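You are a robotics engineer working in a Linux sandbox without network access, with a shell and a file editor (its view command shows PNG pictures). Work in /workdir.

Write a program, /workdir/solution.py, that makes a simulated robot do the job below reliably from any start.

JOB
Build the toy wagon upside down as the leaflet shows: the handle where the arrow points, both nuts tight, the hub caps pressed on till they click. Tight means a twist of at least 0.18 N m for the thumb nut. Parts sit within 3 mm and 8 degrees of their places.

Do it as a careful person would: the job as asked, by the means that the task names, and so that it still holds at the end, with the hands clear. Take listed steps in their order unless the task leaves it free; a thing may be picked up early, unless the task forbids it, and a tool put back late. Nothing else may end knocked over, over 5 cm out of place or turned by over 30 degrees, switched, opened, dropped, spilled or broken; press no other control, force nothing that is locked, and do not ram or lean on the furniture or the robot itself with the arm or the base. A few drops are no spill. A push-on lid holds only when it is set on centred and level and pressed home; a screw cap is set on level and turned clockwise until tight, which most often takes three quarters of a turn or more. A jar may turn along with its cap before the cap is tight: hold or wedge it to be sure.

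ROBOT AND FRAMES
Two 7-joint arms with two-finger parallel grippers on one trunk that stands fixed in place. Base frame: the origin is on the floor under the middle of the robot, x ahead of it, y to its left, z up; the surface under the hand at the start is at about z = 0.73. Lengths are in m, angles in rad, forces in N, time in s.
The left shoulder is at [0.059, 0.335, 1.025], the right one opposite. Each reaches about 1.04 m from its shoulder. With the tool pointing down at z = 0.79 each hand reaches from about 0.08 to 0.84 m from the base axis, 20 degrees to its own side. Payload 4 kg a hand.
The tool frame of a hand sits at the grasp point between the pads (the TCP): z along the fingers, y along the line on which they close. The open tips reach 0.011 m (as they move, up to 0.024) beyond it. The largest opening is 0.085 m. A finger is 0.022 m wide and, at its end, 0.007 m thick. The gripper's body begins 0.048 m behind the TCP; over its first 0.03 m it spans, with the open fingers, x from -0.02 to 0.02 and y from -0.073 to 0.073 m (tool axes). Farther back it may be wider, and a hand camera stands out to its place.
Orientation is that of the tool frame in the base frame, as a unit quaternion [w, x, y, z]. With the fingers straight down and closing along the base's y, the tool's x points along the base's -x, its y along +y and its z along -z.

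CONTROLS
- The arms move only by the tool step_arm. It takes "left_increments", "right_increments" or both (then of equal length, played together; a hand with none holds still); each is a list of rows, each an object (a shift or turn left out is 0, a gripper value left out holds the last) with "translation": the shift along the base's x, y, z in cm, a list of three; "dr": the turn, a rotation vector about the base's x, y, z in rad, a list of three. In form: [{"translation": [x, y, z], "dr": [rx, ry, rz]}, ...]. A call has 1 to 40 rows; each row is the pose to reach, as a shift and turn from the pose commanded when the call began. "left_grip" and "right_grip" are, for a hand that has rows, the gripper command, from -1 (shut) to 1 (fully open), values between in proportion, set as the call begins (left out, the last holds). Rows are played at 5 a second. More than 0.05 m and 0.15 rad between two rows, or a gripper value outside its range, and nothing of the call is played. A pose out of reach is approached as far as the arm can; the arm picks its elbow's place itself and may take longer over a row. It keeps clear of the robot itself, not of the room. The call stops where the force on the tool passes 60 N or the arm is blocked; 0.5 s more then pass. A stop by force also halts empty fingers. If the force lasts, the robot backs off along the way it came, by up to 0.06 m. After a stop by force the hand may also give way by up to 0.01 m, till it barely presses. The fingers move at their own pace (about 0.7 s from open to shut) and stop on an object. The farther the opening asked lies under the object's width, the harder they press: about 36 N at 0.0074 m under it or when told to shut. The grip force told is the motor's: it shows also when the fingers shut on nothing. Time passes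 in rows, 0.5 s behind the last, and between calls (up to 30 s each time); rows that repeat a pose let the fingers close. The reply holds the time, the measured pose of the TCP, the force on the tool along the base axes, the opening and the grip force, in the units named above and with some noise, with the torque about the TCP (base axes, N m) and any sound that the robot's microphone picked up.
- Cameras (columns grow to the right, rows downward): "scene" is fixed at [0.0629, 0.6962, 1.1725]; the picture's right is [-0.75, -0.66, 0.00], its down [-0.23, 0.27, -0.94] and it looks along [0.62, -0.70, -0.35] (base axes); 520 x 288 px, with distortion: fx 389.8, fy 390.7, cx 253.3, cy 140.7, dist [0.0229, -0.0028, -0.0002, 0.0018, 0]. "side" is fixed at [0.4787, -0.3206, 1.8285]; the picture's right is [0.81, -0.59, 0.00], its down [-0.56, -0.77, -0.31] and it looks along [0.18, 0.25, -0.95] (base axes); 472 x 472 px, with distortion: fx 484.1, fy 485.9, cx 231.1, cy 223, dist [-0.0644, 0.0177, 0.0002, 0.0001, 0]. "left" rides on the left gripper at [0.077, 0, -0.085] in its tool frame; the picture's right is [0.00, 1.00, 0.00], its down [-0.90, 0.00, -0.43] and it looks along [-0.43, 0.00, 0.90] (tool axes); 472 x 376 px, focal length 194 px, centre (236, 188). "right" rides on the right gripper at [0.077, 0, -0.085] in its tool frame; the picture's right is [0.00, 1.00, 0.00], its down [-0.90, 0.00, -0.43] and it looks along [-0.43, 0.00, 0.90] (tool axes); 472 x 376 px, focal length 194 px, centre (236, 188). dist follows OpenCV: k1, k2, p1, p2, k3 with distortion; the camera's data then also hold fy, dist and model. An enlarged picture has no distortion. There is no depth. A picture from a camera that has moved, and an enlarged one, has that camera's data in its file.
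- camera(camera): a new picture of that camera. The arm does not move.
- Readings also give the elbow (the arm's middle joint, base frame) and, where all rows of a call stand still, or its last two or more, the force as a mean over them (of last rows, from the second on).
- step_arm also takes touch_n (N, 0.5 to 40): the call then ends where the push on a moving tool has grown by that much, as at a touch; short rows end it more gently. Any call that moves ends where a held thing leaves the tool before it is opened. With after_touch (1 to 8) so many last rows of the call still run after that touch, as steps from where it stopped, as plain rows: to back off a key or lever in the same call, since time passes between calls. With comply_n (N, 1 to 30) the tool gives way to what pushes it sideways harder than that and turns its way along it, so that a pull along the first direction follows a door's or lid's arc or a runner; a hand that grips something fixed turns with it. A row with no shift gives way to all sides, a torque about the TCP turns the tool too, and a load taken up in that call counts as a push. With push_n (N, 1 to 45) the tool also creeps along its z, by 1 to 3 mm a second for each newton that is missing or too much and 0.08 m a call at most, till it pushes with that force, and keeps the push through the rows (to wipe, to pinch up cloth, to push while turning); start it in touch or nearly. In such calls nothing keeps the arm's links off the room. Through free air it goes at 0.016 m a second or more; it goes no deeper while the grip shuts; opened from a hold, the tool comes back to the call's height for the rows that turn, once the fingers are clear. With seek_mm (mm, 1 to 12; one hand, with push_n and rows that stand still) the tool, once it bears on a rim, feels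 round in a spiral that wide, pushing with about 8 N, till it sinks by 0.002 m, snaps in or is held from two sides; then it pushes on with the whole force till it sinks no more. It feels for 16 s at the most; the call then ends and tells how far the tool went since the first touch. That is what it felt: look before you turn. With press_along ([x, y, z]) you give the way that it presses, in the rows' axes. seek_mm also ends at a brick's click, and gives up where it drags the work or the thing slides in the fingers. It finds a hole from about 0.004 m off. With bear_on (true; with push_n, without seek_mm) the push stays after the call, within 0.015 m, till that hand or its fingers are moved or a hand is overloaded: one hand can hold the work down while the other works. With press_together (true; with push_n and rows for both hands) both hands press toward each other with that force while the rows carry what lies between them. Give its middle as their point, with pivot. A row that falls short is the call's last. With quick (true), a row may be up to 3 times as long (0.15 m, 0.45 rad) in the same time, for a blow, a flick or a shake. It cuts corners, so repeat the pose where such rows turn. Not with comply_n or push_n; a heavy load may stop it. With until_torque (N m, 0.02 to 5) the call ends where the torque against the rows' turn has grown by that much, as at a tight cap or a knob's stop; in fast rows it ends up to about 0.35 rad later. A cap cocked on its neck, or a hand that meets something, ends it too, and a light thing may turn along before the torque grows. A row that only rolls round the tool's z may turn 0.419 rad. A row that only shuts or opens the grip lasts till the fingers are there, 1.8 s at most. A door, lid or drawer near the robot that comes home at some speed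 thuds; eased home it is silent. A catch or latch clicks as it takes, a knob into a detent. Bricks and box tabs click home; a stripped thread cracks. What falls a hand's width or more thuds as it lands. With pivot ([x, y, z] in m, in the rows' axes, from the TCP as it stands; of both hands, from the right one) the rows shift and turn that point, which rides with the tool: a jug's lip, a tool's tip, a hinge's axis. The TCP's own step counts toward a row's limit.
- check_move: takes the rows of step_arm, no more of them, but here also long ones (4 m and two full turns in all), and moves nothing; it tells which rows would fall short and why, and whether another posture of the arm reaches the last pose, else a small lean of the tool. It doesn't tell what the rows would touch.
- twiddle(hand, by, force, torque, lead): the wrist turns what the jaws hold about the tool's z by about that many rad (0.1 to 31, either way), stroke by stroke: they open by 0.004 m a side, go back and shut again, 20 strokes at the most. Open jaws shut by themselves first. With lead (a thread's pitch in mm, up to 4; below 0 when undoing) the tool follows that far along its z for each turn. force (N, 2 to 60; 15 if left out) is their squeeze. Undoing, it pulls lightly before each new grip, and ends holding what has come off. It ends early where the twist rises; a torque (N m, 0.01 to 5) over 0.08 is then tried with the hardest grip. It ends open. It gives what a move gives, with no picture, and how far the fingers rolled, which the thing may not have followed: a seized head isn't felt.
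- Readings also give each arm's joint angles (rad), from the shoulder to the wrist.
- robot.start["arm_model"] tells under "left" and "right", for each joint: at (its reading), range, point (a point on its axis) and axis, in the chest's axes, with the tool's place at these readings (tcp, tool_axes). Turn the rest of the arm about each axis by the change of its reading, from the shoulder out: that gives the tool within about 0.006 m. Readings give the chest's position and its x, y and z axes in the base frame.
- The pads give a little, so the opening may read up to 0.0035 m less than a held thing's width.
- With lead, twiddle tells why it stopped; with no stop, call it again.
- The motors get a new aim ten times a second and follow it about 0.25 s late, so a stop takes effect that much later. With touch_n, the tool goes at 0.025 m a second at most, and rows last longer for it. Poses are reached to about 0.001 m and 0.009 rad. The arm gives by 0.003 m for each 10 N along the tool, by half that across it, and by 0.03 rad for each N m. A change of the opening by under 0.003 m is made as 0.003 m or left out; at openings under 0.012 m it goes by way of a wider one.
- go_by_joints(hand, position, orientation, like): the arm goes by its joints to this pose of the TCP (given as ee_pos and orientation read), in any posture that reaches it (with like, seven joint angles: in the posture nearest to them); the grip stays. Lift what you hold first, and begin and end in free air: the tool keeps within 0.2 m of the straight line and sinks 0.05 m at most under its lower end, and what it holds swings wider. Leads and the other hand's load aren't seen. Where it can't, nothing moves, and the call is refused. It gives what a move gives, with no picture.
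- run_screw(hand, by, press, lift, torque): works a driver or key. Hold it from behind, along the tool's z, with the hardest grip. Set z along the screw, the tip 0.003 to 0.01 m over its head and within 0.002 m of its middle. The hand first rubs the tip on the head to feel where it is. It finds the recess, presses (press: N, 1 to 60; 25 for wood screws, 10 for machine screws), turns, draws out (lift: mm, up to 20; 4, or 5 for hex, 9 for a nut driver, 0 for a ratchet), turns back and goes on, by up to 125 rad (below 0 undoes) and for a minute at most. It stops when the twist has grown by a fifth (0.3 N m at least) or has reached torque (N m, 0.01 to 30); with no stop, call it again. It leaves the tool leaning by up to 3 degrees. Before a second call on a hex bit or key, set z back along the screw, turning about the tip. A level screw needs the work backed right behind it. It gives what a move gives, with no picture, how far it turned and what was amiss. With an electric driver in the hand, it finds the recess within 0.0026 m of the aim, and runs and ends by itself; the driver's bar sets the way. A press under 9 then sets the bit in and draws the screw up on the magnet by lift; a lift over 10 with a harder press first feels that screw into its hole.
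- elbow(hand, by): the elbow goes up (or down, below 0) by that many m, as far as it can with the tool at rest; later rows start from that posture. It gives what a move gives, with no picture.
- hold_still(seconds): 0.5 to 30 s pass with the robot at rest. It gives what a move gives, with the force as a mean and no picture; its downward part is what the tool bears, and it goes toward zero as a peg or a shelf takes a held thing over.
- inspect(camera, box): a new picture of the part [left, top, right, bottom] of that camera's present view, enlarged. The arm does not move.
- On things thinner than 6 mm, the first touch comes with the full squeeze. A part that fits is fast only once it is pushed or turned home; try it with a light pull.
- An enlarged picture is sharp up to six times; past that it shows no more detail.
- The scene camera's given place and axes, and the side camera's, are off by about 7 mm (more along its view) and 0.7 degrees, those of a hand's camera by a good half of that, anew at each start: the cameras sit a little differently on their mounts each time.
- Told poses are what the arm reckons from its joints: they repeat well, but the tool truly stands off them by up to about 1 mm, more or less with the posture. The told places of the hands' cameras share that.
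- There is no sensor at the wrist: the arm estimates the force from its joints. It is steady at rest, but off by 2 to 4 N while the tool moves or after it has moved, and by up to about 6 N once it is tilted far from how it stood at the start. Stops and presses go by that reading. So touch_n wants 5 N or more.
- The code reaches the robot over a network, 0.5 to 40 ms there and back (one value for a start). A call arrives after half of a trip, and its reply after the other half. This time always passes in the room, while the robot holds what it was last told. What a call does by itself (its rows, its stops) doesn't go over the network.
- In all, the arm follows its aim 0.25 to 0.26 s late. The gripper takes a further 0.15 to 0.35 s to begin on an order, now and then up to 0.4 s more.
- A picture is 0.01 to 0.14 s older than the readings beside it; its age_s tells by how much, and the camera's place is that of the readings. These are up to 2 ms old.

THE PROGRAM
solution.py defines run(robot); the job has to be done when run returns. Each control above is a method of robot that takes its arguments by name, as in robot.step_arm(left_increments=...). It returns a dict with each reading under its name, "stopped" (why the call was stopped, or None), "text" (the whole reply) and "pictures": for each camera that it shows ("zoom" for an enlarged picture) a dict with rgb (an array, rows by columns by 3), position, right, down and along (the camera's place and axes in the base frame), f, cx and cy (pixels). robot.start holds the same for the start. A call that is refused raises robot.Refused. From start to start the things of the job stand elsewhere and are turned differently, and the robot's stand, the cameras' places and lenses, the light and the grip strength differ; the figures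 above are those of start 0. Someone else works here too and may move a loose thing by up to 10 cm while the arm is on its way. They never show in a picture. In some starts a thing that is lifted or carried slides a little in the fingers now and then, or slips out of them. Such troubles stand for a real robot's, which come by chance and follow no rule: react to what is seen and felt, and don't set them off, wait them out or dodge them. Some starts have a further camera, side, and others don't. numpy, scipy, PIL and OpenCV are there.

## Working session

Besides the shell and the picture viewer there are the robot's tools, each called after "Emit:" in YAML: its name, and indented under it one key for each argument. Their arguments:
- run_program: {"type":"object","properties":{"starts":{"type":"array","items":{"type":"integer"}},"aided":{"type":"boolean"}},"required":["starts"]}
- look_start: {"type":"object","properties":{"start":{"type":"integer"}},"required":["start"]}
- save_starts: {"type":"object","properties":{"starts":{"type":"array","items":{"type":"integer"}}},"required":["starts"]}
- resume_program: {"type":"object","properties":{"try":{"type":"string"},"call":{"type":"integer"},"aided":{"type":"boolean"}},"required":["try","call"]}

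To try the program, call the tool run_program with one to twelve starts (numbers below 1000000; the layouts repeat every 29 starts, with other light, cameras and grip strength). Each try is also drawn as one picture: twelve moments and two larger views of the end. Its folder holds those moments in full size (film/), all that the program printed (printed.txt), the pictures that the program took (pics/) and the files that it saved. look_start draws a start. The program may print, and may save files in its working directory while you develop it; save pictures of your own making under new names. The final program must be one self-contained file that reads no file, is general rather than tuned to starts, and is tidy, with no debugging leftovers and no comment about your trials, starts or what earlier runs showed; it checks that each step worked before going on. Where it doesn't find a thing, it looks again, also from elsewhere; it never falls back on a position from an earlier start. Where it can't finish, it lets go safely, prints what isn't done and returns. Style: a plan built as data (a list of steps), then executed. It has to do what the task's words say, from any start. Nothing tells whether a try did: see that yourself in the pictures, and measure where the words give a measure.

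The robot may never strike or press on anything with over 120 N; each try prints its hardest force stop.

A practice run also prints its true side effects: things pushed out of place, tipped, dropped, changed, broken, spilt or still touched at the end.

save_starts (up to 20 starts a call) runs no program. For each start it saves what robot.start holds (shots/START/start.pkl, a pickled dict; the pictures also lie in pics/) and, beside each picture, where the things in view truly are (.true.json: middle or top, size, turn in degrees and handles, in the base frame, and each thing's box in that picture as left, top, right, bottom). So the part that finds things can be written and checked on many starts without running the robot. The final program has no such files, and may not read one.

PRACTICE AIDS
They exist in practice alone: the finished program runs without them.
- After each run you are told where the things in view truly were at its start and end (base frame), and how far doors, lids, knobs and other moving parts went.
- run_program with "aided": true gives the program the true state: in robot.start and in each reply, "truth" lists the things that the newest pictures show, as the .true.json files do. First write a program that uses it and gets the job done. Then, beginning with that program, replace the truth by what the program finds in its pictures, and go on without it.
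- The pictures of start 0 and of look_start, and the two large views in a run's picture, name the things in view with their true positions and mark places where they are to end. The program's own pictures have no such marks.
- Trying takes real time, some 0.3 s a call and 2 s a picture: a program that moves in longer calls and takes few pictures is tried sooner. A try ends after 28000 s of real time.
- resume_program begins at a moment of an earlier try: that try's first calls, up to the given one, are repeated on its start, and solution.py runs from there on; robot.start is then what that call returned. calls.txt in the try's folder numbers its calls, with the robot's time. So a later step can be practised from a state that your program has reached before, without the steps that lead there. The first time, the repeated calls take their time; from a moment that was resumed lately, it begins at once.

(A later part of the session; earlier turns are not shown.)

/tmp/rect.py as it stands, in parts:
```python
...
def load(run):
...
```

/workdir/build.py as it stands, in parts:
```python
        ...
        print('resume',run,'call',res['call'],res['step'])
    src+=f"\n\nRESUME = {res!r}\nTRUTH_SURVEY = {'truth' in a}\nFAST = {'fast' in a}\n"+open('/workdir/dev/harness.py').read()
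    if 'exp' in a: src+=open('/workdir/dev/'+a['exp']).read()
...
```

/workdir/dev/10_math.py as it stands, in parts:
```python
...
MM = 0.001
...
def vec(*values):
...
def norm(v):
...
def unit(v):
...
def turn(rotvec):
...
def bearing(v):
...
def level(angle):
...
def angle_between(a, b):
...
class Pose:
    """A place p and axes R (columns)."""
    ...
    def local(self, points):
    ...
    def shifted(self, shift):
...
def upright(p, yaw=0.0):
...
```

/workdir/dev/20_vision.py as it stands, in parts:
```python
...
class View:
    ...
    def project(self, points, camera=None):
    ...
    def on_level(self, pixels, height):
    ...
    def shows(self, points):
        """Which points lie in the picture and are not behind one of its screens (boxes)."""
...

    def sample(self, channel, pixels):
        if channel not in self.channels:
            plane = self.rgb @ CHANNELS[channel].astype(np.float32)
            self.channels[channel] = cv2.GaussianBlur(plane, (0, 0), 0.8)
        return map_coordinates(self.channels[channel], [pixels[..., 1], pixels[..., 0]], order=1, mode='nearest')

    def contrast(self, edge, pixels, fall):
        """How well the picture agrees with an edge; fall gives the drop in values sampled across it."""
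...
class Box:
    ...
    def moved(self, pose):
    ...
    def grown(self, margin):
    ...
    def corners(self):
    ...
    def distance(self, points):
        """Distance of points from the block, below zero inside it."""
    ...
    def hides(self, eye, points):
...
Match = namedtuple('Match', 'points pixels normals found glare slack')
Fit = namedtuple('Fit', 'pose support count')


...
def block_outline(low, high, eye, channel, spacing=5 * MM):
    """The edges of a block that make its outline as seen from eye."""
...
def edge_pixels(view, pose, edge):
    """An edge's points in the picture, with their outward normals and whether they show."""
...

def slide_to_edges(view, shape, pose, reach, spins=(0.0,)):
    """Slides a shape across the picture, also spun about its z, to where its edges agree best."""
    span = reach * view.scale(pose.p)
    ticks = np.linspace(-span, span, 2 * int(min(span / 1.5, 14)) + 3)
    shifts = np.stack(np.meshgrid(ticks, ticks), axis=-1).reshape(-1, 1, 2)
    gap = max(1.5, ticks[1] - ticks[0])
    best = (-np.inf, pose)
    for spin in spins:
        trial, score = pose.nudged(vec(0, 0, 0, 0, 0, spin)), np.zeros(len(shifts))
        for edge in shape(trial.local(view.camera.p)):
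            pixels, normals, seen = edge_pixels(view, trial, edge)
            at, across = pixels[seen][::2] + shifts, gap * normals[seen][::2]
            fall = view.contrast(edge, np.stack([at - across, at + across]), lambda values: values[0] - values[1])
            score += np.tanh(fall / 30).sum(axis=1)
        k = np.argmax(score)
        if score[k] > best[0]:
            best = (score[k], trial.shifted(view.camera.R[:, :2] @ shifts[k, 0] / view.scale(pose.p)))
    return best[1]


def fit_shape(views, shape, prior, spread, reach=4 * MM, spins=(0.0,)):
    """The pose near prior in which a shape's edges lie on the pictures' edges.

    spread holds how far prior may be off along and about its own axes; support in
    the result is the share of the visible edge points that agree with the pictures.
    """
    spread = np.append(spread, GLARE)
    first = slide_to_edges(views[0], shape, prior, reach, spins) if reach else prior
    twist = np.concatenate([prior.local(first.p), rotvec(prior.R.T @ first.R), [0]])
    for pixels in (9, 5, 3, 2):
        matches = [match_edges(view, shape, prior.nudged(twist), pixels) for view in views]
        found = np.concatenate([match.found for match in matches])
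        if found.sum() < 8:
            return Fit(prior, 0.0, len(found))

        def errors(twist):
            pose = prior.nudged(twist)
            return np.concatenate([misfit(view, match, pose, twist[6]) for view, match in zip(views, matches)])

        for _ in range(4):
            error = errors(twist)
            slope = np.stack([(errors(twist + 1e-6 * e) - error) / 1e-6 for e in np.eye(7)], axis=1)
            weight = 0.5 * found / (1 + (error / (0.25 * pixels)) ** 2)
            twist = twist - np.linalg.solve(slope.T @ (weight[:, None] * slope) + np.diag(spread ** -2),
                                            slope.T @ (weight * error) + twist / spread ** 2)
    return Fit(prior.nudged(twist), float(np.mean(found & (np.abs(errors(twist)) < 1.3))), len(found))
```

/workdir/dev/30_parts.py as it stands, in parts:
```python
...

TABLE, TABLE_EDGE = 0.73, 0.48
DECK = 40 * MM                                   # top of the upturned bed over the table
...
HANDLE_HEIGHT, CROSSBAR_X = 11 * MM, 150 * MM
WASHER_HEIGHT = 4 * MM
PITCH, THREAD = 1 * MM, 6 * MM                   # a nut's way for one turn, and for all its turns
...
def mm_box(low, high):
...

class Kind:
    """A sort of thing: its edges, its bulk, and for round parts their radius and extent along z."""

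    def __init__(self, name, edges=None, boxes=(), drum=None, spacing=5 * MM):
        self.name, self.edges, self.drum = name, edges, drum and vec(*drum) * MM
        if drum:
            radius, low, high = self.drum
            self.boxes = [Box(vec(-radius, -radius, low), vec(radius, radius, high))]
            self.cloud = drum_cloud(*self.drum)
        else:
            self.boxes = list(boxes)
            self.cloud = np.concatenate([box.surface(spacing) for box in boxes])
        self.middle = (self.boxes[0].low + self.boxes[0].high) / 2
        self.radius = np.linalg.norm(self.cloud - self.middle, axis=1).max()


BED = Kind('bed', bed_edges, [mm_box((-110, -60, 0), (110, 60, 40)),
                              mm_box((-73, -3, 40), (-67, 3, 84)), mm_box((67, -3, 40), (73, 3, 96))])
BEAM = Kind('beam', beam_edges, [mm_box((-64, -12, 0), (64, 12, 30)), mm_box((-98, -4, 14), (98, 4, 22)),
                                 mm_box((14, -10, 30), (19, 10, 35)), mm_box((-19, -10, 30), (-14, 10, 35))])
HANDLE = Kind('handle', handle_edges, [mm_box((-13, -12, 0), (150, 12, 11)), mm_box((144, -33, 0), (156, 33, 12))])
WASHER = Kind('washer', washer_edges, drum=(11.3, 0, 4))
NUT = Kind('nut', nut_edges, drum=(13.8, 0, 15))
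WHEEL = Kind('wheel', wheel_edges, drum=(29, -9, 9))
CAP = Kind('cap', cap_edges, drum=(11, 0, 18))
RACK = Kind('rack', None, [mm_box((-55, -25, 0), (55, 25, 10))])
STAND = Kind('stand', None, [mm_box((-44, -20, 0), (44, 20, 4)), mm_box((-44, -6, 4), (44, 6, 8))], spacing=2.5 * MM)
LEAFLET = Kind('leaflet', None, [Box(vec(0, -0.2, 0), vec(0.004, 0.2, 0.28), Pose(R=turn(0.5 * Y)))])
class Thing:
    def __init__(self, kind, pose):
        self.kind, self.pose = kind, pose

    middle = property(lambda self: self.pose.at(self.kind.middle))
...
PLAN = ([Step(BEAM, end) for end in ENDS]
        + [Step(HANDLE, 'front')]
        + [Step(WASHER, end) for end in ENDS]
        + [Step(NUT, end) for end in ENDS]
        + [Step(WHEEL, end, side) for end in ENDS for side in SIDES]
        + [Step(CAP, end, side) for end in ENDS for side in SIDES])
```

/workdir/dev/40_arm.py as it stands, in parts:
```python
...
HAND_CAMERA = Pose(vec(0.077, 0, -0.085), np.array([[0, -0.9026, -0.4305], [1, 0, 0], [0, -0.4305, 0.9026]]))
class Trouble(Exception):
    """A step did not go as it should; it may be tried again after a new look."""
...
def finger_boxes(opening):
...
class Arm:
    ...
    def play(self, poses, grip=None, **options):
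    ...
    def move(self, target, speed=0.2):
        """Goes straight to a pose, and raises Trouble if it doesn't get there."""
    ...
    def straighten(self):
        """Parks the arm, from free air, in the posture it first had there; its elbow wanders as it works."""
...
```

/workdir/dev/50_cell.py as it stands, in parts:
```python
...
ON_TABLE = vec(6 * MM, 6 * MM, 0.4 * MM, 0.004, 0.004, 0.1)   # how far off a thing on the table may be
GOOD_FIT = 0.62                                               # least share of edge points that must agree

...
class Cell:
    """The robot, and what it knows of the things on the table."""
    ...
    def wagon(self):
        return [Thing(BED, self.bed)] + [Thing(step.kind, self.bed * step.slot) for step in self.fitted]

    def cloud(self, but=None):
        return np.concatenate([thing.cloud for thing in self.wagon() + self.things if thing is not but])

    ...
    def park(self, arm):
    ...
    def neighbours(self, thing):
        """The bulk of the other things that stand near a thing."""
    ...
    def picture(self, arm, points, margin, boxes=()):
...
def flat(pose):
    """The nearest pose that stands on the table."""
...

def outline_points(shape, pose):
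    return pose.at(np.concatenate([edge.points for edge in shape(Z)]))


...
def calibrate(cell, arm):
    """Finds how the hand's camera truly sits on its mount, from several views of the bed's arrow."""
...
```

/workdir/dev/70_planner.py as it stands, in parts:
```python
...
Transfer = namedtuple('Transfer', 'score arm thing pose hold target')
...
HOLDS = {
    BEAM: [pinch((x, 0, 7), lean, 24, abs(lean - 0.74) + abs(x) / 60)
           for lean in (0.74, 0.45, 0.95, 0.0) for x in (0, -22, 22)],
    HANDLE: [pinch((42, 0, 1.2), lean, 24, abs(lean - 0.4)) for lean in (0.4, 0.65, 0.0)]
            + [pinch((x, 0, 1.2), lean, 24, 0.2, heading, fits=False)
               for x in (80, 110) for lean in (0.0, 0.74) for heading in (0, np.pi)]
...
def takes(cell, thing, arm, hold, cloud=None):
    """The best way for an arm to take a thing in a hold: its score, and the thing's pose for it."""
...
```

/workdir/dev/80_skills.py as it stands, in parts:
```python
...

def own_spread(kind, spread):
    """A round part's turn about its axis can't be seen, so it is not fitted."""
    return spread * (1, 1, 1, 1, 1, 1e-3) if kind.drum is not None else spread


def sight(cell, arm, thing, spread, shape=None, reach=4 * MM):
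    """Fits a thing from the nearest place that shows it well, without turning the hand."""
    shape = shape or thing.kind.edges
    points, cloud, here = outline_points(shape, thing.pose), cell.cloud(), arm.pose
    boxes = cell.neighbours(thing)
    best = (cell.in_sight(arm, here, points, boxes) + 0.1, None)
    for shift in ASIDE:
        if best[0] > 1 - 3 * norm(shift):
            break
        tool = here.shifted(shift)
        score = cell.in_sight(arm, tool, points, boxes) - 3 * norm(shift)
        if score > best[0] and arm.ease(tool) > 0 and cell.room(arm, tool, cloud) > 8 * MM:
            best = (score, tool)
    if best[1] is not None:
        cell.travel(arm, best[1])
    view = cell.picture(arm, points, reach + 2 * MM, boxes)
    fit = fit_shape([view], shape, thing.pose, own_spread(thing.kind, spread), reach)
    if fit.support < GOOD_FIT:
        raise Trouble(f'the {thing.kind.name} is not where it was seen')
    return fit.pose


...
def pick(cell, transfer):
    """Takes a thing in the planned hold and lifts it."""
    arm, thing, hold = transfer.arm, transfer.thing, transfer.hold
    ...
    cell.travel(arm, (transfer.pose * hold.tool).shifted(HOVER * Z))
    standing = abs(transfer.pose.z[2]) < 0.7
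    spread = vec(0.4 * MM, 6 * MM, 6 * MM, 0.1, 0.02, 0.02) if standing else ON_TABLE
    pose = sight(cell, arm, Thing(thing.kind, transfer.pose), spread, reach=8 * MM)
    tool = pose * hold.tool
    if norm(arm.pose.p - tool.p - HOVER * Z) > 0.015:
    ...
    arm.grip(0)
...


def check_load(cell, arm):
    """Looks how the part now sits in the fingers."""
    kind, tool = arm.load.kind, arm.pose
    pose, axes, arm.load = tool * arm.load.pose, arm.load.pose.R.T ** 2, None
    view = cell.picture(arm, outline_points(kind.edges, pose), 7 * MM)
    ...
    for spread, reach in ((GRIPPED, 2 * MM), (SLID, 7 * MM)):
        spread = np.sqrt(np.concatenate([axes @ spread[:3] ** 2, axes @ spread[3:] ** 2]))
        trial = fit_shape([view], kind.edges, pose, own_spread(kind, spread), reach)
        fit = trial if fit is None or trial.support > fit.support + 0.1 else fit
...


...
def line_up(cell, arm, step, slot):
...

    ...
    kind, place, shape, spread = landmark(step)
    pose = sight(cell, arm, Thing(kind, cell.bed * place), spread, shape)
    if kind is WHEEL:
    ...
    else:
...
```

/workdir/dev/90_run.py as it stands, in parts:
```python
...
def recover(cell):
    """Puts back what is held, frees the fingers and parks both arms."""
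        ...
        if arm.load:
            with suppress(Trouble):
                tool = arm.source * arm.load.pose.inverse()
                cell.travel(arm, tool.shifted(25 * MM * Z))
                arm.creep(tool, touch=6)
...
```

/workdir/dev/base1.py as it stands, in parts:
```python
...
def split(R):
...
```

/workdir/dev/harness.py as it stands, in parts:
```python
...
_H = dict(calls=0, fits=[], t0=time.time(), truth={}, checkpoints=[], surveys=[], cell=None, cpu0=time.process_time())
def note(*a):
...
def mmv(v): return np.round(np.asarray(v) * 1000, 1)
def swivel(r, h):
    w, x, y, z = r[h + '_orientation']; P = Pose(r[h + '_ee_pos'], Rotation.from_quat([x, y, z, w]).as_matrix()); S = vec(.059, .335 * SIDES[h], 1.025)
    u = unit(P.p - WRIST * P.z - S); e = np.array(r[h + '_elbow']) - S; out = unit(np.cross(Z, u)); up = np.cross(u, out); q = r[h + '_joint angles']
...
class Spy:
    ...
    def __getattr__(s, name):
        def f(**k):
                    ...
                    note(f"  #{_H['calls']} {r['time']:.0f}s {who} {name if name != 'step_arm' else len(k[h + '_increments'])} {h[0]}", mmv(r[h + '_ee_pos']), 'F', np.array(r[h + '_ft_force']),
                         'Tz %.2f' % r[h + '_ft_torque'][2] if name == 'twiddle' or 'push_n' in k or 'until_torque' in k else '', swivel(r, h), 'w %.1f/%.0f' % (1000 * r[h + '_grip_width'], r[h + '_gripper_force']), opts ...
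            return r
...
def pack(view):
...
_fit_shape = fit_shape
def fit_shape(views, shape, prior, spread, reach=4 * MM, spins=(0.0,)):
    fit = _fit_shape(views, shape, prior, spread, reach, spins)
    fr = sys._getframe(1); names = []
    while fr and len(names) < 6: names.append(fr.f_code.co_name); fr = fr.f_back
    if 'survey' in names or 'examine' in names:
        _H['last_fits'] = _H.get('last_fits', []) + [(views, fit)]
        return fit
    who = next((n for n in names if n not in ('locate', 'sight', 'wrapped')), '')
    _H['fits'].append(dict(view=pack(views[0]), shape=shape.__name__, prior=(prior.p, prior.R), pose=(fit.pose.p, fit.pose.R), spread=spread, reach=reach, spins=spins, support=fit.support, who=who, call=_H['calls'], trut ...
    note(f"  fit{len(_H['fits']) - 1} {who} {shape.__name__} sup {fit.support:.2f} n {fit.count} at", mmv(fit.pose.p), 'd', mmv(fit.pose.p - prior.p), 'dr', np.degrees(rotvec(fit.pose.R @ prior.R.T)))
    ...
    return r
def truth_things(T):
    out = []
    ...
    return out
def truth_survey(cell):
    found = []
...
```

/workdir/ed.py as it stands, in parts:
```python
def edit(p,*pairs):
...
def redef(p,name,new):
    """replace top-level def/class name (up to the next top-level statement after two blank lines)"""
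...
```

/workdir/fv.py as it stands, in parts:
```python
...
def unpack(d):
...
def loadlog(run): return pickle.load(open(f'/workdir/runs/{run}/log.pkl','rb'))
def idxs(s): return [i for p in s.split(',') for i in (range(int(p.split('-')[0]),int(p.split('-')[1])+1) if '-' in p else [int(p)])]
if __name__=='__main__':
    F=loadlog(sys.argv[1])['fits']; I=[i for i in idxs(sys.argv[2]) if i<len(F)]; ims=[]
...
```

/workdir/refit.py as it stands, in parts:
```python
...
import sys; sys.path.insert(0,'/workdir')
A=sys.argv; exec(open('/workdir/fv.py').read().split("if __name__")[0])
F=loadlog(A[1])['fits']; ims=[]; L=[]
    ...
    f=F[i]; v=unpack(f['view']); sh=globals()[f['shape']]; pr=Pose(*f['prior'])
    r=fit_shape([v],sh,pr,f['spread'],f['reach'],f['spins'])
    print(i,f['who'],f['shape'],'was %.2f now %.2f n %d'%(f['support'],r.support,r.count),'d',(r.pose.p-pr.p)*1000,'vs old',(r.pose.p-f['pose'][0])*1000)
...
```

View /tmp/a.png

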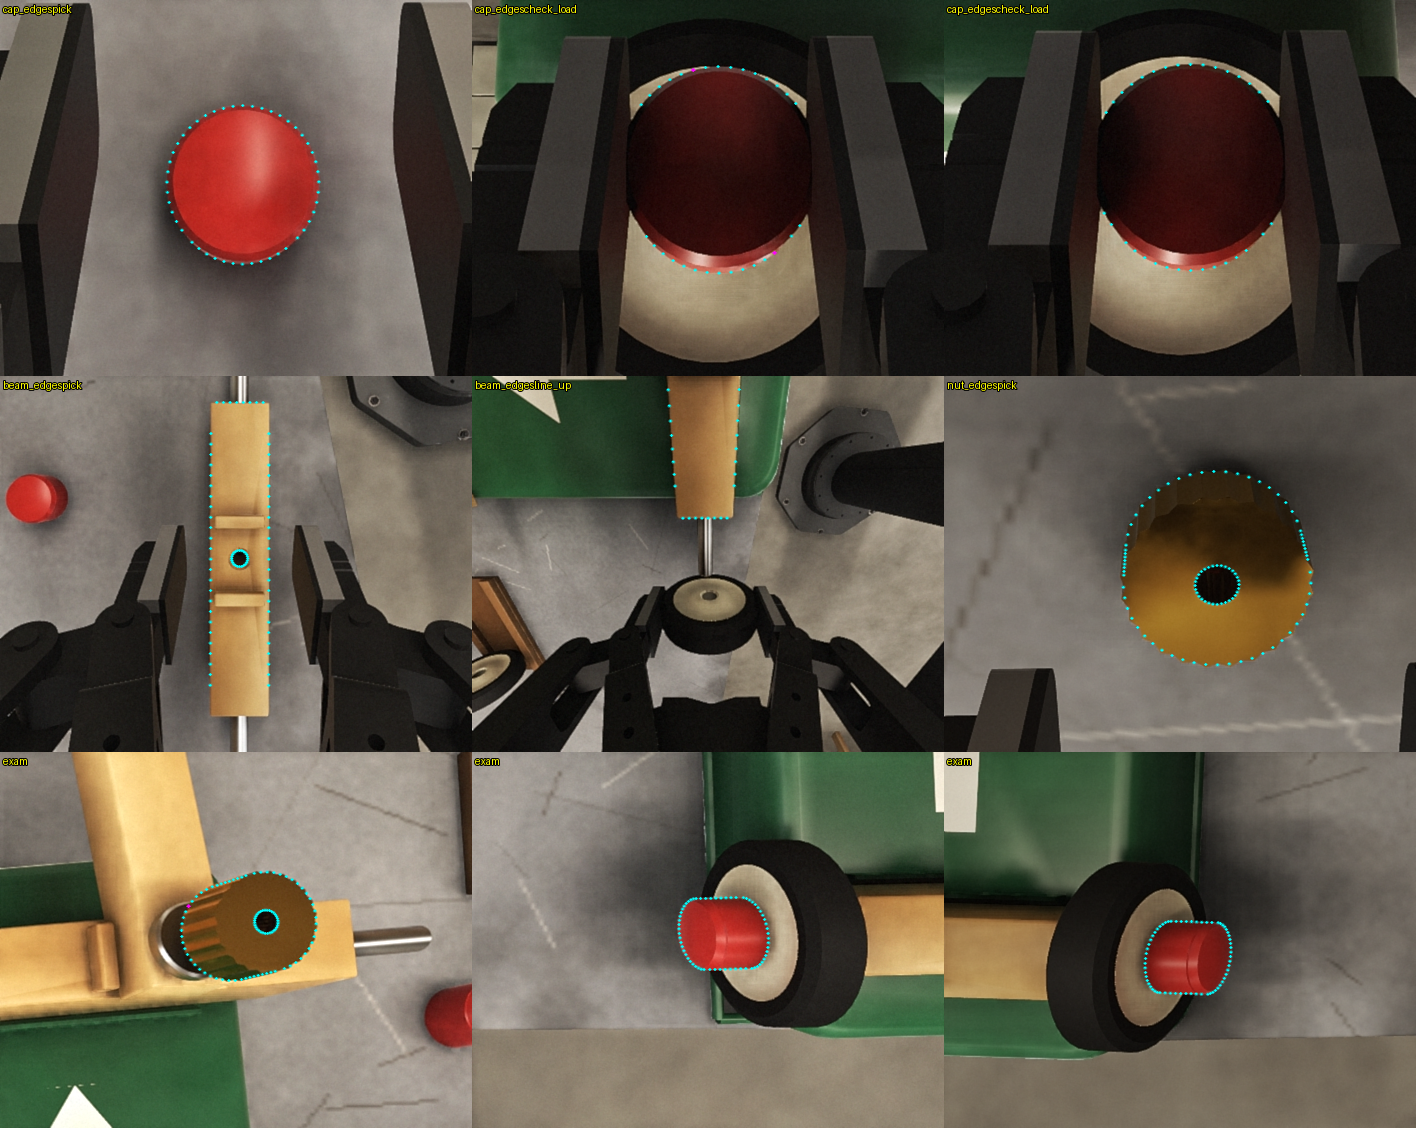

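```bash
cd /workdir && cat > dev/60_survey.py <<'E'


# ---------------------------------------------------------------- finding things

# How a kind of thing shows from above: its colour, the length and width of that patch, and how many there are.
Look = namedtuple('Look', 'kind colour length width stock')
# A patch of a thing's colour: how full it is, whose camera saw it, where the ray through it meets the table,
# and the direction of its length.
Seed = namedtuple('Seed', 'strength arm spot yaw')

BED_LOOK = Look(BED, 'arrow', 70 * MM, 28 * MM, 1)
LOOKS = [Look(WHEEL, 'black', 55 * MM, 55 * MM, 4), Look(HANDLE, 'wood', 150 * MM, 24 * MM, 1),
         Look(BEAM, 'wood', 128 * MM, 28 * MM, 2), Look(CAP, 'red', 22 * MM, 22 * MM, 4),
         Look(RACK, 'warm', 105 * MM, 44 * MM, 2), Look(STAND, 'warm', 86 * MM, 38 * MM, 1),
         Look(NUT, 'warm', 27 * MM, 27 * MM, 2), Look(WASHER, 'metal', 22 * MM, 22 * MM, 2)]
LOOKOUTS = [vec(0, 0, 0), vec(0.04, -0.12, 0), vec(-0.1, 0.1, 0), vec(0.12, 0.08, 0)]   # from the left hand's park
SURE_FIT = 0.7


def overview(arm):
    """A wide picture of the table, and masks of the colours in it."""
    left = 56 + 35 * arm.side
    view = arm.look(box=[left, 0, left + 360, 287])
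    pixels = np.stack(np.meshgrid(*map(np.arange, view.size)), axis=-1)
    x, y, _ = np.moveaxis(view.on_level(pixels, TABLE), -1, 0)
    table = (x > TABLE_EDGE - 0.02) & (np.abs(y) < TABLE_SIDE)
    table &= ~view.covered([box.grown(2 * MM).moved(arm.pose) for box in finger_boxes(arm.opening)])
    balance = 150 / np.median(view.rgb[table], axis=0)
    arm.gain = arm.gain * balance
    rgb = cv2.GaussianBlur(view.rgb * balance.astype(np.float32), (0, 0), 0.6)
    hue, saturation, value = cv2.split(cv2.cvtColor(rgb, cv2.COLOR_RGB2HSV))
    vivid = (saturation > 0.28) & (saturation * value > 20)
    warm, green = vivid & (hue > 14) & (hue < 68), vivid & (hue > 90) & (hue < 180)
    deck = cv2.morphologyEx(green.astype(np.uint8), cv2.MORPH_CLOSE, np.ones((35, 35), np.uint8)) > 0
    odd = np.abs(rgb - cv2.medianBlur(np.clip(rgb, 0, 255).astype(np.uint8), 31)).max(axis=-1) > 22
    masks = {'arrow': deck & ~vivid & (value > 130), 'black': ~vivid & (value < 62), 'wood': warm & (value > 150),
             'red': vivid & ((hue < 14) | (hue > 335)), 'warm': warm, 'metal': odd & ~vivid}
    return view, {colour: mask & table for colour, mask in masks.items()}


def seeds(arm, view, mask, look):
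    """The patches in a mask that are about the size of a kind of thing."""
    scale = view.f / (view.camera.p[2] - TABLE - 0.015)
    reach = int(0.7 * look.length * scale)
    u, v = np.mgrid[-reach:reach + 1, -reach:reach + 1][::-1] / scale
    ways = [level(angle)[:2] for angle in np.arange(36 if look.length > look.width else 1) * np.pi / 36]
    kernels = [np.exp(-4.5 * (((u * c + v * s) / look.length) ** 2 + ((v * c - u * s) / look.width) ** 2)) for c, s in ways]
    shares = np.stack([cv2.filter2D(mask.astype(np.float32), -1, kernel / kernel.sum(), borderType=cv2.BORDER_CONSTANT)
                       for kernel in kernels])
    share, apart = shares.max(axis=0), int(look.width * scale) | 1
    found = []
    for row, column in np.argwhere((share > 0.18) & (share == cv2.dilate(share, np.ones((apart, apart), np.uint8)))):
        spot, along = view.on_level(vec(column, row) + [(0, 0), ways[shares[:, row, column].argmax()]], TABLE)
        found.append(Seed(share[row, column] - 0.5 * norm((spot - view.camera.p)[:2]), arm, spot, bearing(along - spot)))
    return found


def identify(cell, seed, kind):
    """Looks closely at a seed; returns the thing of that kind if it is there, however it lies, or None."""
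    eye = (seed.arm.pose * HAND_CAMERA).p

    def on_ray(height):
        return seed.spot + (eye - seed.spot) * (height - TABLE) / (eye[2] - TABLE)

    tops = [thing.pose.p[2] + height for thing in cell.wagon() + cell.things
            for support, height in ((BED, DECK), (STAND, RIDGE))
            if thing.kind is support is not kind and thing.boxes[0].distance(on_ray(TABLE + height) - 5 * MM * Z) < 0]
    floor, groups = max(tops + [TABLE]), []
    for tilt in kind.tilts:
        if kind.drum is None:
            yaws = [seed.yaw + end + off for end in (0, np.pi) for off in (-0.08, -0.04, 0, 0.04, 0.08)]
        else:
            yaws = np.arange(24 if np.sin(tilt) > 0.1 else 1) * np.pi / 12
        spot = on_ray(kind.resting(seed.spot, tilt, 0, floor).at(kind.middle)[2])
        groups.append([kind.resting(spot, tilt, yaw, floor) for yaw in yaws])
    guess = Thing(kind, groups[0][0])
    points = np.concatenate([outline_points(kind.edges, pose) for group in groups for pose in group[::4]])
    view = cell.picture(seed.arm, points, 10 * MM, [] if kind is BED else cell.neighbours(guess))
    reach = 6 * MM + 0.06 * max(np.ptp(points, axis=0))
    priors = [slide_to_edges(view, kind.edges, group, reach) for group in groups]
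    fits = [fit_shape([view], kind.edges, prior, lying_spread(kind, prior), 0) for prior in priors]
    fit = max(fits, key=lambda fit: fit.merit + 8 * (fit is fits[0]))
    return Thing(kind, fit.pose, seed) if fit.support > SURE_FIT and fit.count > 30 else None


def find_leaflet(views):
    """The leaflet stands behind the parts, its foot a long, straight, bright edge; returns a list of it, or none."""
    poses = [upright(vec(x, y, TABLE), yaw) for x, y, yaw in
             product(np.arange(0.8, 1.02, 0.004), np.arange(-0.15, 0.16, 0.03), np.arange(-0.3, 0.31, 0.02))]
    foot = np.stack([np.linspace(vec(side, -0.2, 0), vec(side, 0.2, 0), 40) for side in (4 * MM, -4 * MM)])
    points, steps = np.stack([pose.at(foot) for pose in poses], axis=1), []
    for view in views:
        paper, table = view.sample('light', view.project(points))
        steps.append(np.tanh((paper - table) / 30) * view.shows(points[0]))
    scores = np.max(steps, axis=0).mean(axis=1)
    return [Thing(LEAFLET, poses[scores.argmax()])] if scores.max() > 0.55 else []


def locate_bed(cell, sights):
    """Finds the bed's arrow with each camera, and notes by how much the two disagree; tells whether it did."""
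    seen = {}
    for arm, (view, masks) in sights.items():
        for seed in sorted(seeds(arm, view, masks['arrow'], BED_LOOK), key=lambda seed: -seed.strength)[:2]:
            bed = identify(cell, seed, BED)
            if bed:
                seen[arm] = bed.pose
                break
    if seen:
        cell.bed = flat(upright(np.mean([pose.p - arm.bias for arm, pose in seen.items()], axis=0),
                                bearing(sum(pose.x for pose in seen.values()))))
    for arm, pose in seen.items():
        arm.bias = pose.p - cell.bed.p
    return bool(seen)


def missing(cell, look):
    return look.stock - sum(thing.kind is look.kind for thing in cell.wagon() + cell.things)


def locate_things(cell, sights, look, known):
    """Adds the things of one kind to the cell; those that show just as before need no closer look."""
    explained = [box.grown(3 * MM) for thing in cell.wagon() + cell.things for box in thing.boxes
                 if thing.kind is not BED and not (thing.kind is STAND and look.kind is WASHER)]
    patches = [seed for arm, (view, masks) in sights.items()
               for seed in seeds(arm, view, masks[look.colour] & ~view.covered(explained), look)]
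    for seed in sorted(patches, key=lambda seed: -seed.strength)[:3 * look.stock + 2]:
        eye = sights[seed.arm][0].camera.p
        taken = [box for thing in cell.things if thing.kind is look.kind for box in thing.boxes]
        if missing(cell, look) > 0 and not any(box.grown(3 * MM).hides(eye, seed.spot) for box in taken):
            same = [thing for thing in known if thing.kind is look.kind and thing.seed and thing.seed.arm is seed.arm
                    and norm(thing.seed.spot - seed.spot) < 3 * MM and abs(np.sin(thing.seed.yaw - seed.yaw)) < 0.1]
            thing = same[0] if same else identify(cell, seed, look.kind)
            cell.things += [thing] if thing else []


def survey(cell):
    """Finds the bed and the things on the table from the parked hands, and from other places while one is missing."""
    for arm in cell.arms:
        cell.park(arm)
    known, cell.things = cell.things, [thing for thing in cell.things if thing.kind is LEAFLET]
    looks = LOOKS if all(arm.calibrated for arm in cell.arms) else []
    bed_found = False
    for shift in LOOKOUTS:
        for arm in cell.arms if shift.any() else ():
            arm.move(arm.park.shifted(shift * (1, arm.side, 1)))
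        sights = {arm: overview(arm) for arm in cell.arms}
        cell.things = cell.things or find_leaflet([view for view, _ in sights.values()])
        bed_found = bed_found or locate_bed(cell, sights)
        for look in looks:
            if missing(cell, look) > 0:
                locate_things(cell, sights, look, known)
        if bed_found and not any(missing(cell, look) > 0 for look in looks if look.kind in HOLDS):
            break
    for arm in cell.arms:
        cell.park(arm)
    if not bed_found:
        raise Trouble("the bed's arrow is not in sight")
E
python3 - <<'E'
from ed import *
edit('20_vision.py',
"""    def sample(self, channel, pixels):""",
"""    def covered(self, boxes):
        \"\"\"A mask of the pixels that some boxes fill.\"\"\"
        mask = np.zeros(self.rgb.shape[:2], np.uint8)
        for box in boxes:
            cv2.fillConvexPoly(mask, cv2.convexHull(np.clip(self.project(box.corners()), -9999, 9999).astype(np.int32)), 1)
        return mask > 0

    def sample(self, channel, pixels):""",
"Fit = namedtuple('Fit', 'pose support count')\n",
"""

class Fit(namedtuple('Fit', 'pose support count')):
    \"\"\"A fitted pose, the share of its visible edge points that agree with the pictures, and their number.\"\"\"
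    merit = property(lambda self: self.count * (2 * self.support - 1))
""",
"""def fit_shape(views, shape, prior, spread, reach=4 * MM, spins=(0.0,)):
    \"\"\"The pose near prior in which a shape's edges lie on the pictures' edges.

    spread holds how far prior may be off along and about its own axes; support in
    the result is the share of the visible edge points that agree with the pictures.
    \"\"\"""",
"""def fit_shape(views, shape, prior, spread, reach=4 * MM):
    \"\"\"The pose in which a shape's edges lie on the pictures' edges; spread holds how far prior may be off
    along and about its own axes.\"\"\"""",
"slide_to_edges(views[0], shape, prior, reach, spins)", "slide_to_edges(views[0], shape, [prior], reach)")
redef('20_vision.py','slide_to_edges','''
def slide_to_edges(view, shape, poses, reach):
    """Slides a shape across the picture from each of some poses; returns the pose where its edges agree best."""
    scale = view.scale(poses[0].p)
    ticks = np.linspace(-reach * scale, reach * scale, 2 * int(min(reach * scale / 1.5, 14)) + 3)
    shifts = np.stack(np.meshgrid(ticks, ticks), axis=-1).reshape(-1, 1, 2)
    gap = max(1.5, ticks[1] - ticks[0])
    best = (-np.inf, poses[0])
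    for pose in poses:
        score = np.zeros(len(shifts))
        for edge in shape(pose.local(view.camera.p)):
            pixels, normals, seen = edge_pixels(view, pose, edge)
            at, across = pixels[seen][::2] + shifts, gap * normals[seen][::2]
            fall = view.contrast(edge, np.stack([at - across, at + across]), lambda values: values[0] - values[1])
            score += np.tanh(fall / 30).sum(axis=1)
        k = np.argmax(score)
        if score[k] > best[0]:
            best = (score[k], pose.shifted(view.camera.R[:, :2] @ shifts[k, 0] / scale))
    return best[1]
''')
edit('30_parts.py',
"TABLE, TABLE_EDGE = 0.73, 0.48", "TABLE, TABLE_EDGE, TABLE_SIDE = 0.73, 0.48, 0.58",
"WASHER_HEIGHT = 4 * MM", "WASHER_HEIGHT, RIDGE = 4 * MM, 8 * MM            # the washers wait on a ridge of that height",
'''class Kind:
    """A sort of thing: its edges, its bulk, and for round parts their radius and extent along z."""

    def __init__(self, name, edges=None, boxes=(), drum=None, spacing=5 * MM):
        self.name, self.edges, self.drum = name, edges, drum and vec(*drum) * MM
''','''def rack_edges(eye):
    return block_outline(vec(-52.5, -22, 0) * MM, vec(52.5, 22, 7) * MM, eye, 'warm')


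def stand_edges(eye):
    return block_outline(vec(-43, -19, 0) * MM, vec(43, 19, 4) * MM, eye, 'warm')


class Kind:
    """A sort of thing: its edges, its bulk (for round parts their radius and extent along z),
    and the tilts about its x at which it can come to lie, the likeliest first."""

    def __init__(self, name, edges=None, boxes=(), drum=None, tilts=(0.0,), middle=None, spacing=5 * MM):
        self.name, self.edges, self.drum, self.tilts = name, edges, drum and vec(*drum) * MM, tilts
''',
"""        self.middle = (self.boxes[0].low + self.boxes[0].high) / 2
        self.radius = np.linalg.norm(self.cloud - self.middle, axis=1).max()
""","""        self.middle = (self.boxes[0].low + self.boxes[0].high) / 2 if middle is None else middle
        self.radius = np.linalg.norm(self.cloud - self.middle, axis=1).max()

    def resting(self, spot, tilt, yaw, floor=TABLE):
        \"\"\"The pose in which it lies on a floor with its middle over a spot.\"\"\"
        R = turn(yaw * Z) @ turn(tilt * X)
        return Pose(vec(*(spot[:2] - R[:2] @ self.middle), floor - (self.cloud @ R[2]).min()), R)
""",
"mm_box((67, -3, 40), (73, 3, 96))])", "mm_box((67, -3, 40), (73, 3, 96))], middle=DECK * Z)",
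"mm_box((-19, -10, 30), (-14, 10, 35))])", "mm_box((-19, -10, 30), (-14, 10, 35))],\n            tilts=(0, np.pi / 2, np.pi))",
"drum=(13.8, 0, 15))", "drum=(13.8, 0, 15), tilts=(0, np.pi, np.pi / 2))",
"drum=(29, -9, 9))", "drum=(29, -9, 9), tilts=(np.pi / 2, 0, 0.45, 1.0))",
"drum=(11, 0, 18))", "drum=(11, 0, 18), tilts=(0, np.pi, np.pi / 2))",
"Kind('rack', None,", "Kind('rack', rack_edges,", "Kind('stand', None,", "Kind('stand', stand_edges,",
"""    def __init__(self, kind, pose):
        self.kind, self.pose = kind, pose
""","""    def __init__(self, kind, pose, seed=None):
        self.kind, self.pose, self.seed = kind, pose, seed   # the last is the patch by which it was found
""")
edit('50_cell.py',
"""        return [Thing(BED, self.bed)] + [Thing(step.kind, self.bed * step.slot) for step in self.fitted]""",
"""        return [Thing(BED, self.bed)] + [Thing(step.kind, self.bed * step.slot) for step in self.fitted] if self.bed else []""",
"np.concatenate([thing.cloud for thing in self.wagon() + self.things if thing is not but])",
"np.concatenate([np.zeros((1, 3))] + [thing.cloud for thing in self.wagon() + self.things if thing is not but])",
'''def outline_points(shape, pose):''',
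'''def own_spread(kind, spread, R=np.eye(3)):
    """How far a part may be off along and about its own axes, from a spread along the axes that R takes it to.
    A round part's turn about its axis can't be seen, so it is not fitted."""
    spread = np.sqrt(spread.reshape(2, 3) ** 2 @ R ** 2).ravel()
    return spread * (1, 1, 1, 1, 1, 1e-3) if kind.drum is not None else spread


def lying_spread(kind, pose):
    return own_spread(kind, LEANING if kind is WHEEL else ON_TABLE, pose.R)


def outline_points(shape, pose):''',
"GOOD_FIT = 0.62  ", "LEANING = vec(6 * MM, 6 * MM, 3 * MM, 0.1, 0.1, 0.1)          # the same for a wheel, which may lean on a rack\nGOOD_FIT = 0.62  ")
s=open('dev/80_skills.py').read()
a=s.index('def own_spread'); b=s.index('def sight')
open('dev/80_skills.py','w').write(s[:a]+s[b:])
edit('80_skills.py',
"fit = fit_shape([view], shape, thing.pose, own_spread(thing.kind, spread), reach)","fit = fit_shape([view], shape, thing.pose, spread, reach)",
"""    standing = abs(transfer.pose.z[2]) < 0.7
    spread = vec(0.4 * MM, 6 * MM, 6 * MM, 0.1, 0.02, 0.02) if standing else ON_TABLE
    pose = sight(cell, arm, Thing(thing.kind, transfer.pose), spread, reach=8 * MM)
""","""    thing.seed = None
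    pose = sight(cell, arm, Thing(thing.kind, transfer.pose), lying_spread(thing.kind, transfer.pose), reach=8 * MM)
""",
"""    pose, axes, arm.load = tool * arm.load.pose, arm.load.pose.R.T ** 2, None""","""    pose, axes, arm.load = tool * arm.load.pose, arm.load.pose.R, None""",
"""        spread = np.sqrt(np.concatenate([axes @ spread[:3] ** 2, axes @ spread[3:] ** 2]))
        trial = fit_shape([view], kind.edges, pose, own_spread(kind, spread), reach)""","""        trial = fit_shape([view], kind.edges, pose, own_spread(kind, spread, axes), reach)""",
"pose = sight(cell, arm, Thing(kind, cell.bed * place), spread, shape)", "pose = sight(cell, arm, Thing(kind, cell.bed * place), own_spread(kind, spread), shape)",
"""    check_load(cell, arm)
    tool = target""","""    with suppress(Trouble):
        check_load(cell, arm)
    tool = target""")
edit('harness.py', "def fit_shape(views, shape, prior, spread, reach=4 * MM, spins=(0.0,)):\n    fit = _fit_shape(views, shape, prior, spread, reach, spins)", "def fit_shape(views, shape, prior, spread, reach=4 * MM):\n    fit = _fit_shape(views, shape, prior, spread, reach)", "reach=reach, spins=spins,", "reach=reach,")
E
sed -i "s/,f\['spins'\])/)/" refit.py
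cat > /tmp/s3.py <<'E'
exec(open('/workdir/fv.py').read().split("if __name__")[0])
H=open('/workdir/dev/harness.py').read(); exec(H[H.index('def truth_things'):H.index('def truth_survey')])
import copy,time
class R: pass
def offline(run,k,show=None):
    S=loadlog(run)['surveys'][k:k+2]; r=R(); r.start=pickle.load(open('/workdir/shots/0/start.pkl','rb')); cell=Cell(r); cell.readings=dict(r.start); cell.park=lambda a:None
    for arm,s in zip(cell.arms,S):
        q=Rotation.from_matrix(s['tool'][1]).as_quat(); cell.readings.update({arm.name+'_ee_pos':s['tool'][0],arm.name+'_orientation':[q[3],*q[:3]],arm.name+'_grip_width':s['opening']})
        def look(*a,s=s,arm=arm,**k):
            v=unpack(s['view']); v.rgb=v.rgb*arm.gain.astype('f4'); return v
        arm.look=look; arm.calibrated=True; arm.move=lambda *a:None
    cell.fitted=[PLAN[i] for i in S[0]['fitted']]; globals()['LOOKOUTS']=[vec(0,0,0)]
    t0=time.time(); survey(cell); T=truth_things({(t['name'],tuple(t['centre'])):t for s in S for t in s['truth']}.values())
    out=[]
    for t in cell.wagon()[:1]+cell.things:
        c=[o for o in T if o.kind is t.kind]
        if c:
            o=min(c,key=lambda o:norm(o.middle-t.middle)); out.append('%s %.1f/%.0f'%(t.kind.name,1000*norm(o.middle-t.middle),np.degrees(np.arccos(abs(o.pose.z@t.pose.z)) if t.kind is WHEEL else angle_between(o.pose.z,t.pose.z))))
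        else: out.append(t.kind.name+str((t.pose.p[:2]*1000).round()))
    print(run,k,'%.0fs'%(time.time()-t0),'MISSING',{l.kind.name:missing(cell,l) for l in LOOKS if missing(cell,l)},' '.join(out))
    return cell
if __name__=='__main__':
    for run in ('022_start31','022_start33','022_start34','022_start37','022_start40','022_start43','022_start47','022_start48'): offline(run,4)
E
python3 /tmp/s3.py
```

```text
022_start31 4 7s MISSING {'rack': 2, 'washer': 2} bed 1.3/0 leaflet[908. -30.] wheel 5.5/4 wheel 5.0/4 wheel 5.2/3 wheel 5.4/2 handle 2.0/0 beam 0.9/0 beam 0.9/0 cap 0.8/0 cap 0.8/0 cap 0.9/0 cap 1.4/0 stand[ 838. -161.] nut 1.5/0 nut 1.0/0
022_start33 4 7s MISSING {'rack': 2, 'washer': 2} bed 0.5/0 leaflet[944. 150.] wheel 5.3/6 wheel 5.7/0 wheel 7.0/4 wheel 5.7/2 handle 1.6/0 beam 0.4/0 beam 2.3/0 cap 0.9/0 cap 0.6/0 cap 1.1/0 cap 0.8/0 stand[ 841. -273.] nut 0.9/0 nut 1.1/0
022_start34 4 7s MISSING {'rack': 2, 'washer': 1} bed 0.5/0 leaflet[988. 150.] wheel 5.9/3 wheel 5.1/6 wheel 5.4/2 wheel 6.1/4 handle 0.8/0 beam 1.0/0 beam 0.7/0 cap 0.5/0 cap 0.4/0 cap 1.2/0 cap 0.9/0 stand[ 925. -194.] nut 1.2/0 nut 0.8/0 washer 426.6/0
022_start37 4 8s MISSING {'wheel': 1, 'cap': 1, 'rack': 2, 'washer': 2} bed 0.5/0 leaflet[948.  90.] wheel 4.9/2 wheel 5.6/3 wheel 4.3/2 handle 1.2/0 beam 0.5/0 beam 0.7/0 cap 0.5/0 cap 0.7/0 cap 0.5/0 stand[ 873. -218.] nut 139.4/90 nut 0.8/0
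022_start40 4 8s MISSING {'handle': 1, 'rack': 2, 'washer': 2} bed 1.9/0 leaflet[932. -30.] wheel 5.6/2 wheel 7.4/3 wheel 6.1/2 wheel 5.8/3 beam 2.0/0 beam 1.9/0 cap 2.0/0 cap 2.5/0 cap 1.5/0 cap 1.9/0 stand[ 861. -102.] nut 2.5/0 nut 2.6/0
022_start43 4 9s MISSING {'rack': 2, 'nut': 2, 'washer': 2} bed 0.6/0 leaflet[932. -90.] wheel 5.4/3 wheel 4.9/2 wheel 6.2/3 wheel 172.0/41 handle 1.7/0 beam 0.2/0 beam 0.6/0 cap 0.9/0 cap 0.5/0 cap 0.7/0 cap 1.4/0 stand[ 855. -178.]
022_start47 4 9s MISSING {'wheel': 1, 'rack': 2, 'nut': 2, 'washer': 2} bed 0.6/0 leaflet[936.  90.] wheel 5.6/0 wheel 5.6/1 wheel 6.5/3 handle 1.9/0 beam 0.8/0 beam 0.8/0 cap 1.0/0 cap 0.1/0 cap 0.6/0 cap 0.9/0 stand[ 824. -217.]
022_start48 4 7s MISSING {'cap': 1, 'rack': 2, 'washer': 2} bed 0.8/0 leaflet[944.   0.] wheel 6.0/2 wheel 5.3/3 wheel 5.7/4 wheel 5.9/2 handle 1.6/0 beam 0.7/0 beam 1.3/0 cap 0.6/0 cap 0.4/0 cap 0.9/0 stand[ 826. -237.] nut 0.4/0 nut 0.3/0
```

```bash
cd /workdir && cat > dev/x3.py <<'E'

def mosaic(cell, out):
    entry = []
    for arm in cell.arms:
        left = 56 + 35 * arm.side; g, arm.gain = arm.gain, np.ones(3)
        whole = pack(arm.look(box=[left, 0, left + 360, 287])); T = _H['last_truth']
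        tiles = [((left + 120 * i, 96 * j), pack(arm.look(box=[left + 120 * i, 96 * j, left + 120 * i + 120, 96 * j + 96]))) for i in range(3) for j in range(3)]
        entry.append(dict(view=whole, tiles=tiles, truth=T, opening=arm.opening, tool=(arm.pose.p, arm.pose.R), mount=arm.mount)); arm.gain = g
    out.append(entry); pickle.dump(out, open('mosaic.pkl', 'wb'))
def experiment(robot):
    cell = Cell(robot); out = []; rng = np.random.default_rng(int(1e4 * robot.start['left_ee_pos'][0]))
    for arm in cell.arms: arm.move(arm.park); arm.straighten()
    survey(cell)
    for arm in cell.arms: calibrate(cell, arm); cell.park(arm)
    survey(cell); mosaic(cell, out); first = [t.pose.p for t in cell.things]
    for kind in (CAP, CAP, CAP, NUT, NUT, WASHER, WHEEL, WHEEL, BEAM, BEAM):
        try:
            options = [(takes(cell, t, arm, hold), t, arm, hold) for t in cell.things if t.kind is kind and min(norm(t.pose.p - p) for p in first) < 0.002 for arm in cell.arms for hold in HOLDS[kind]]
            options = [o for o in options if o[0][1] is not None]
            if not options: continue
            (s, pose), t, arm, hold = max(options, key=lambda o: o[0][0] - o[3].cost)
            pick(cell, Transfer(s, arm, t, pose, hold, pose)); h = rng.uniform(0.0, 0.07)
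            arm.move(arm.pose.shifted(h * Z), 0.1); arm.load = None
            arm.play([arm.pose.shifted(k * 0.01 * unit(vec(0, -0.5 * arm.side, 1))) for k in range(1, 6)], grip=arm.opening + 0.015)
            cell.park(arm); survey(cell)
            T = [x for s in _H['surveys'][-2:] for x in s['truth'] if x['name'].endswith(kind.name)]
            x = min(T, key=lambda x: norm(vec(*x['centre']) - t.middle)); note('DROP', kind.name, 'h %.0f' % (1000 * h + 30), 'moved', mmv(vec(*x['centre']) - t.middle), 'tilt', x['tilt'])
        except Trouble as e:
            recover(cell); survey(cell)
    mosaic(cell, out)
E
python3 build.py truth exp=x3.py
```

```text
(no output)
```

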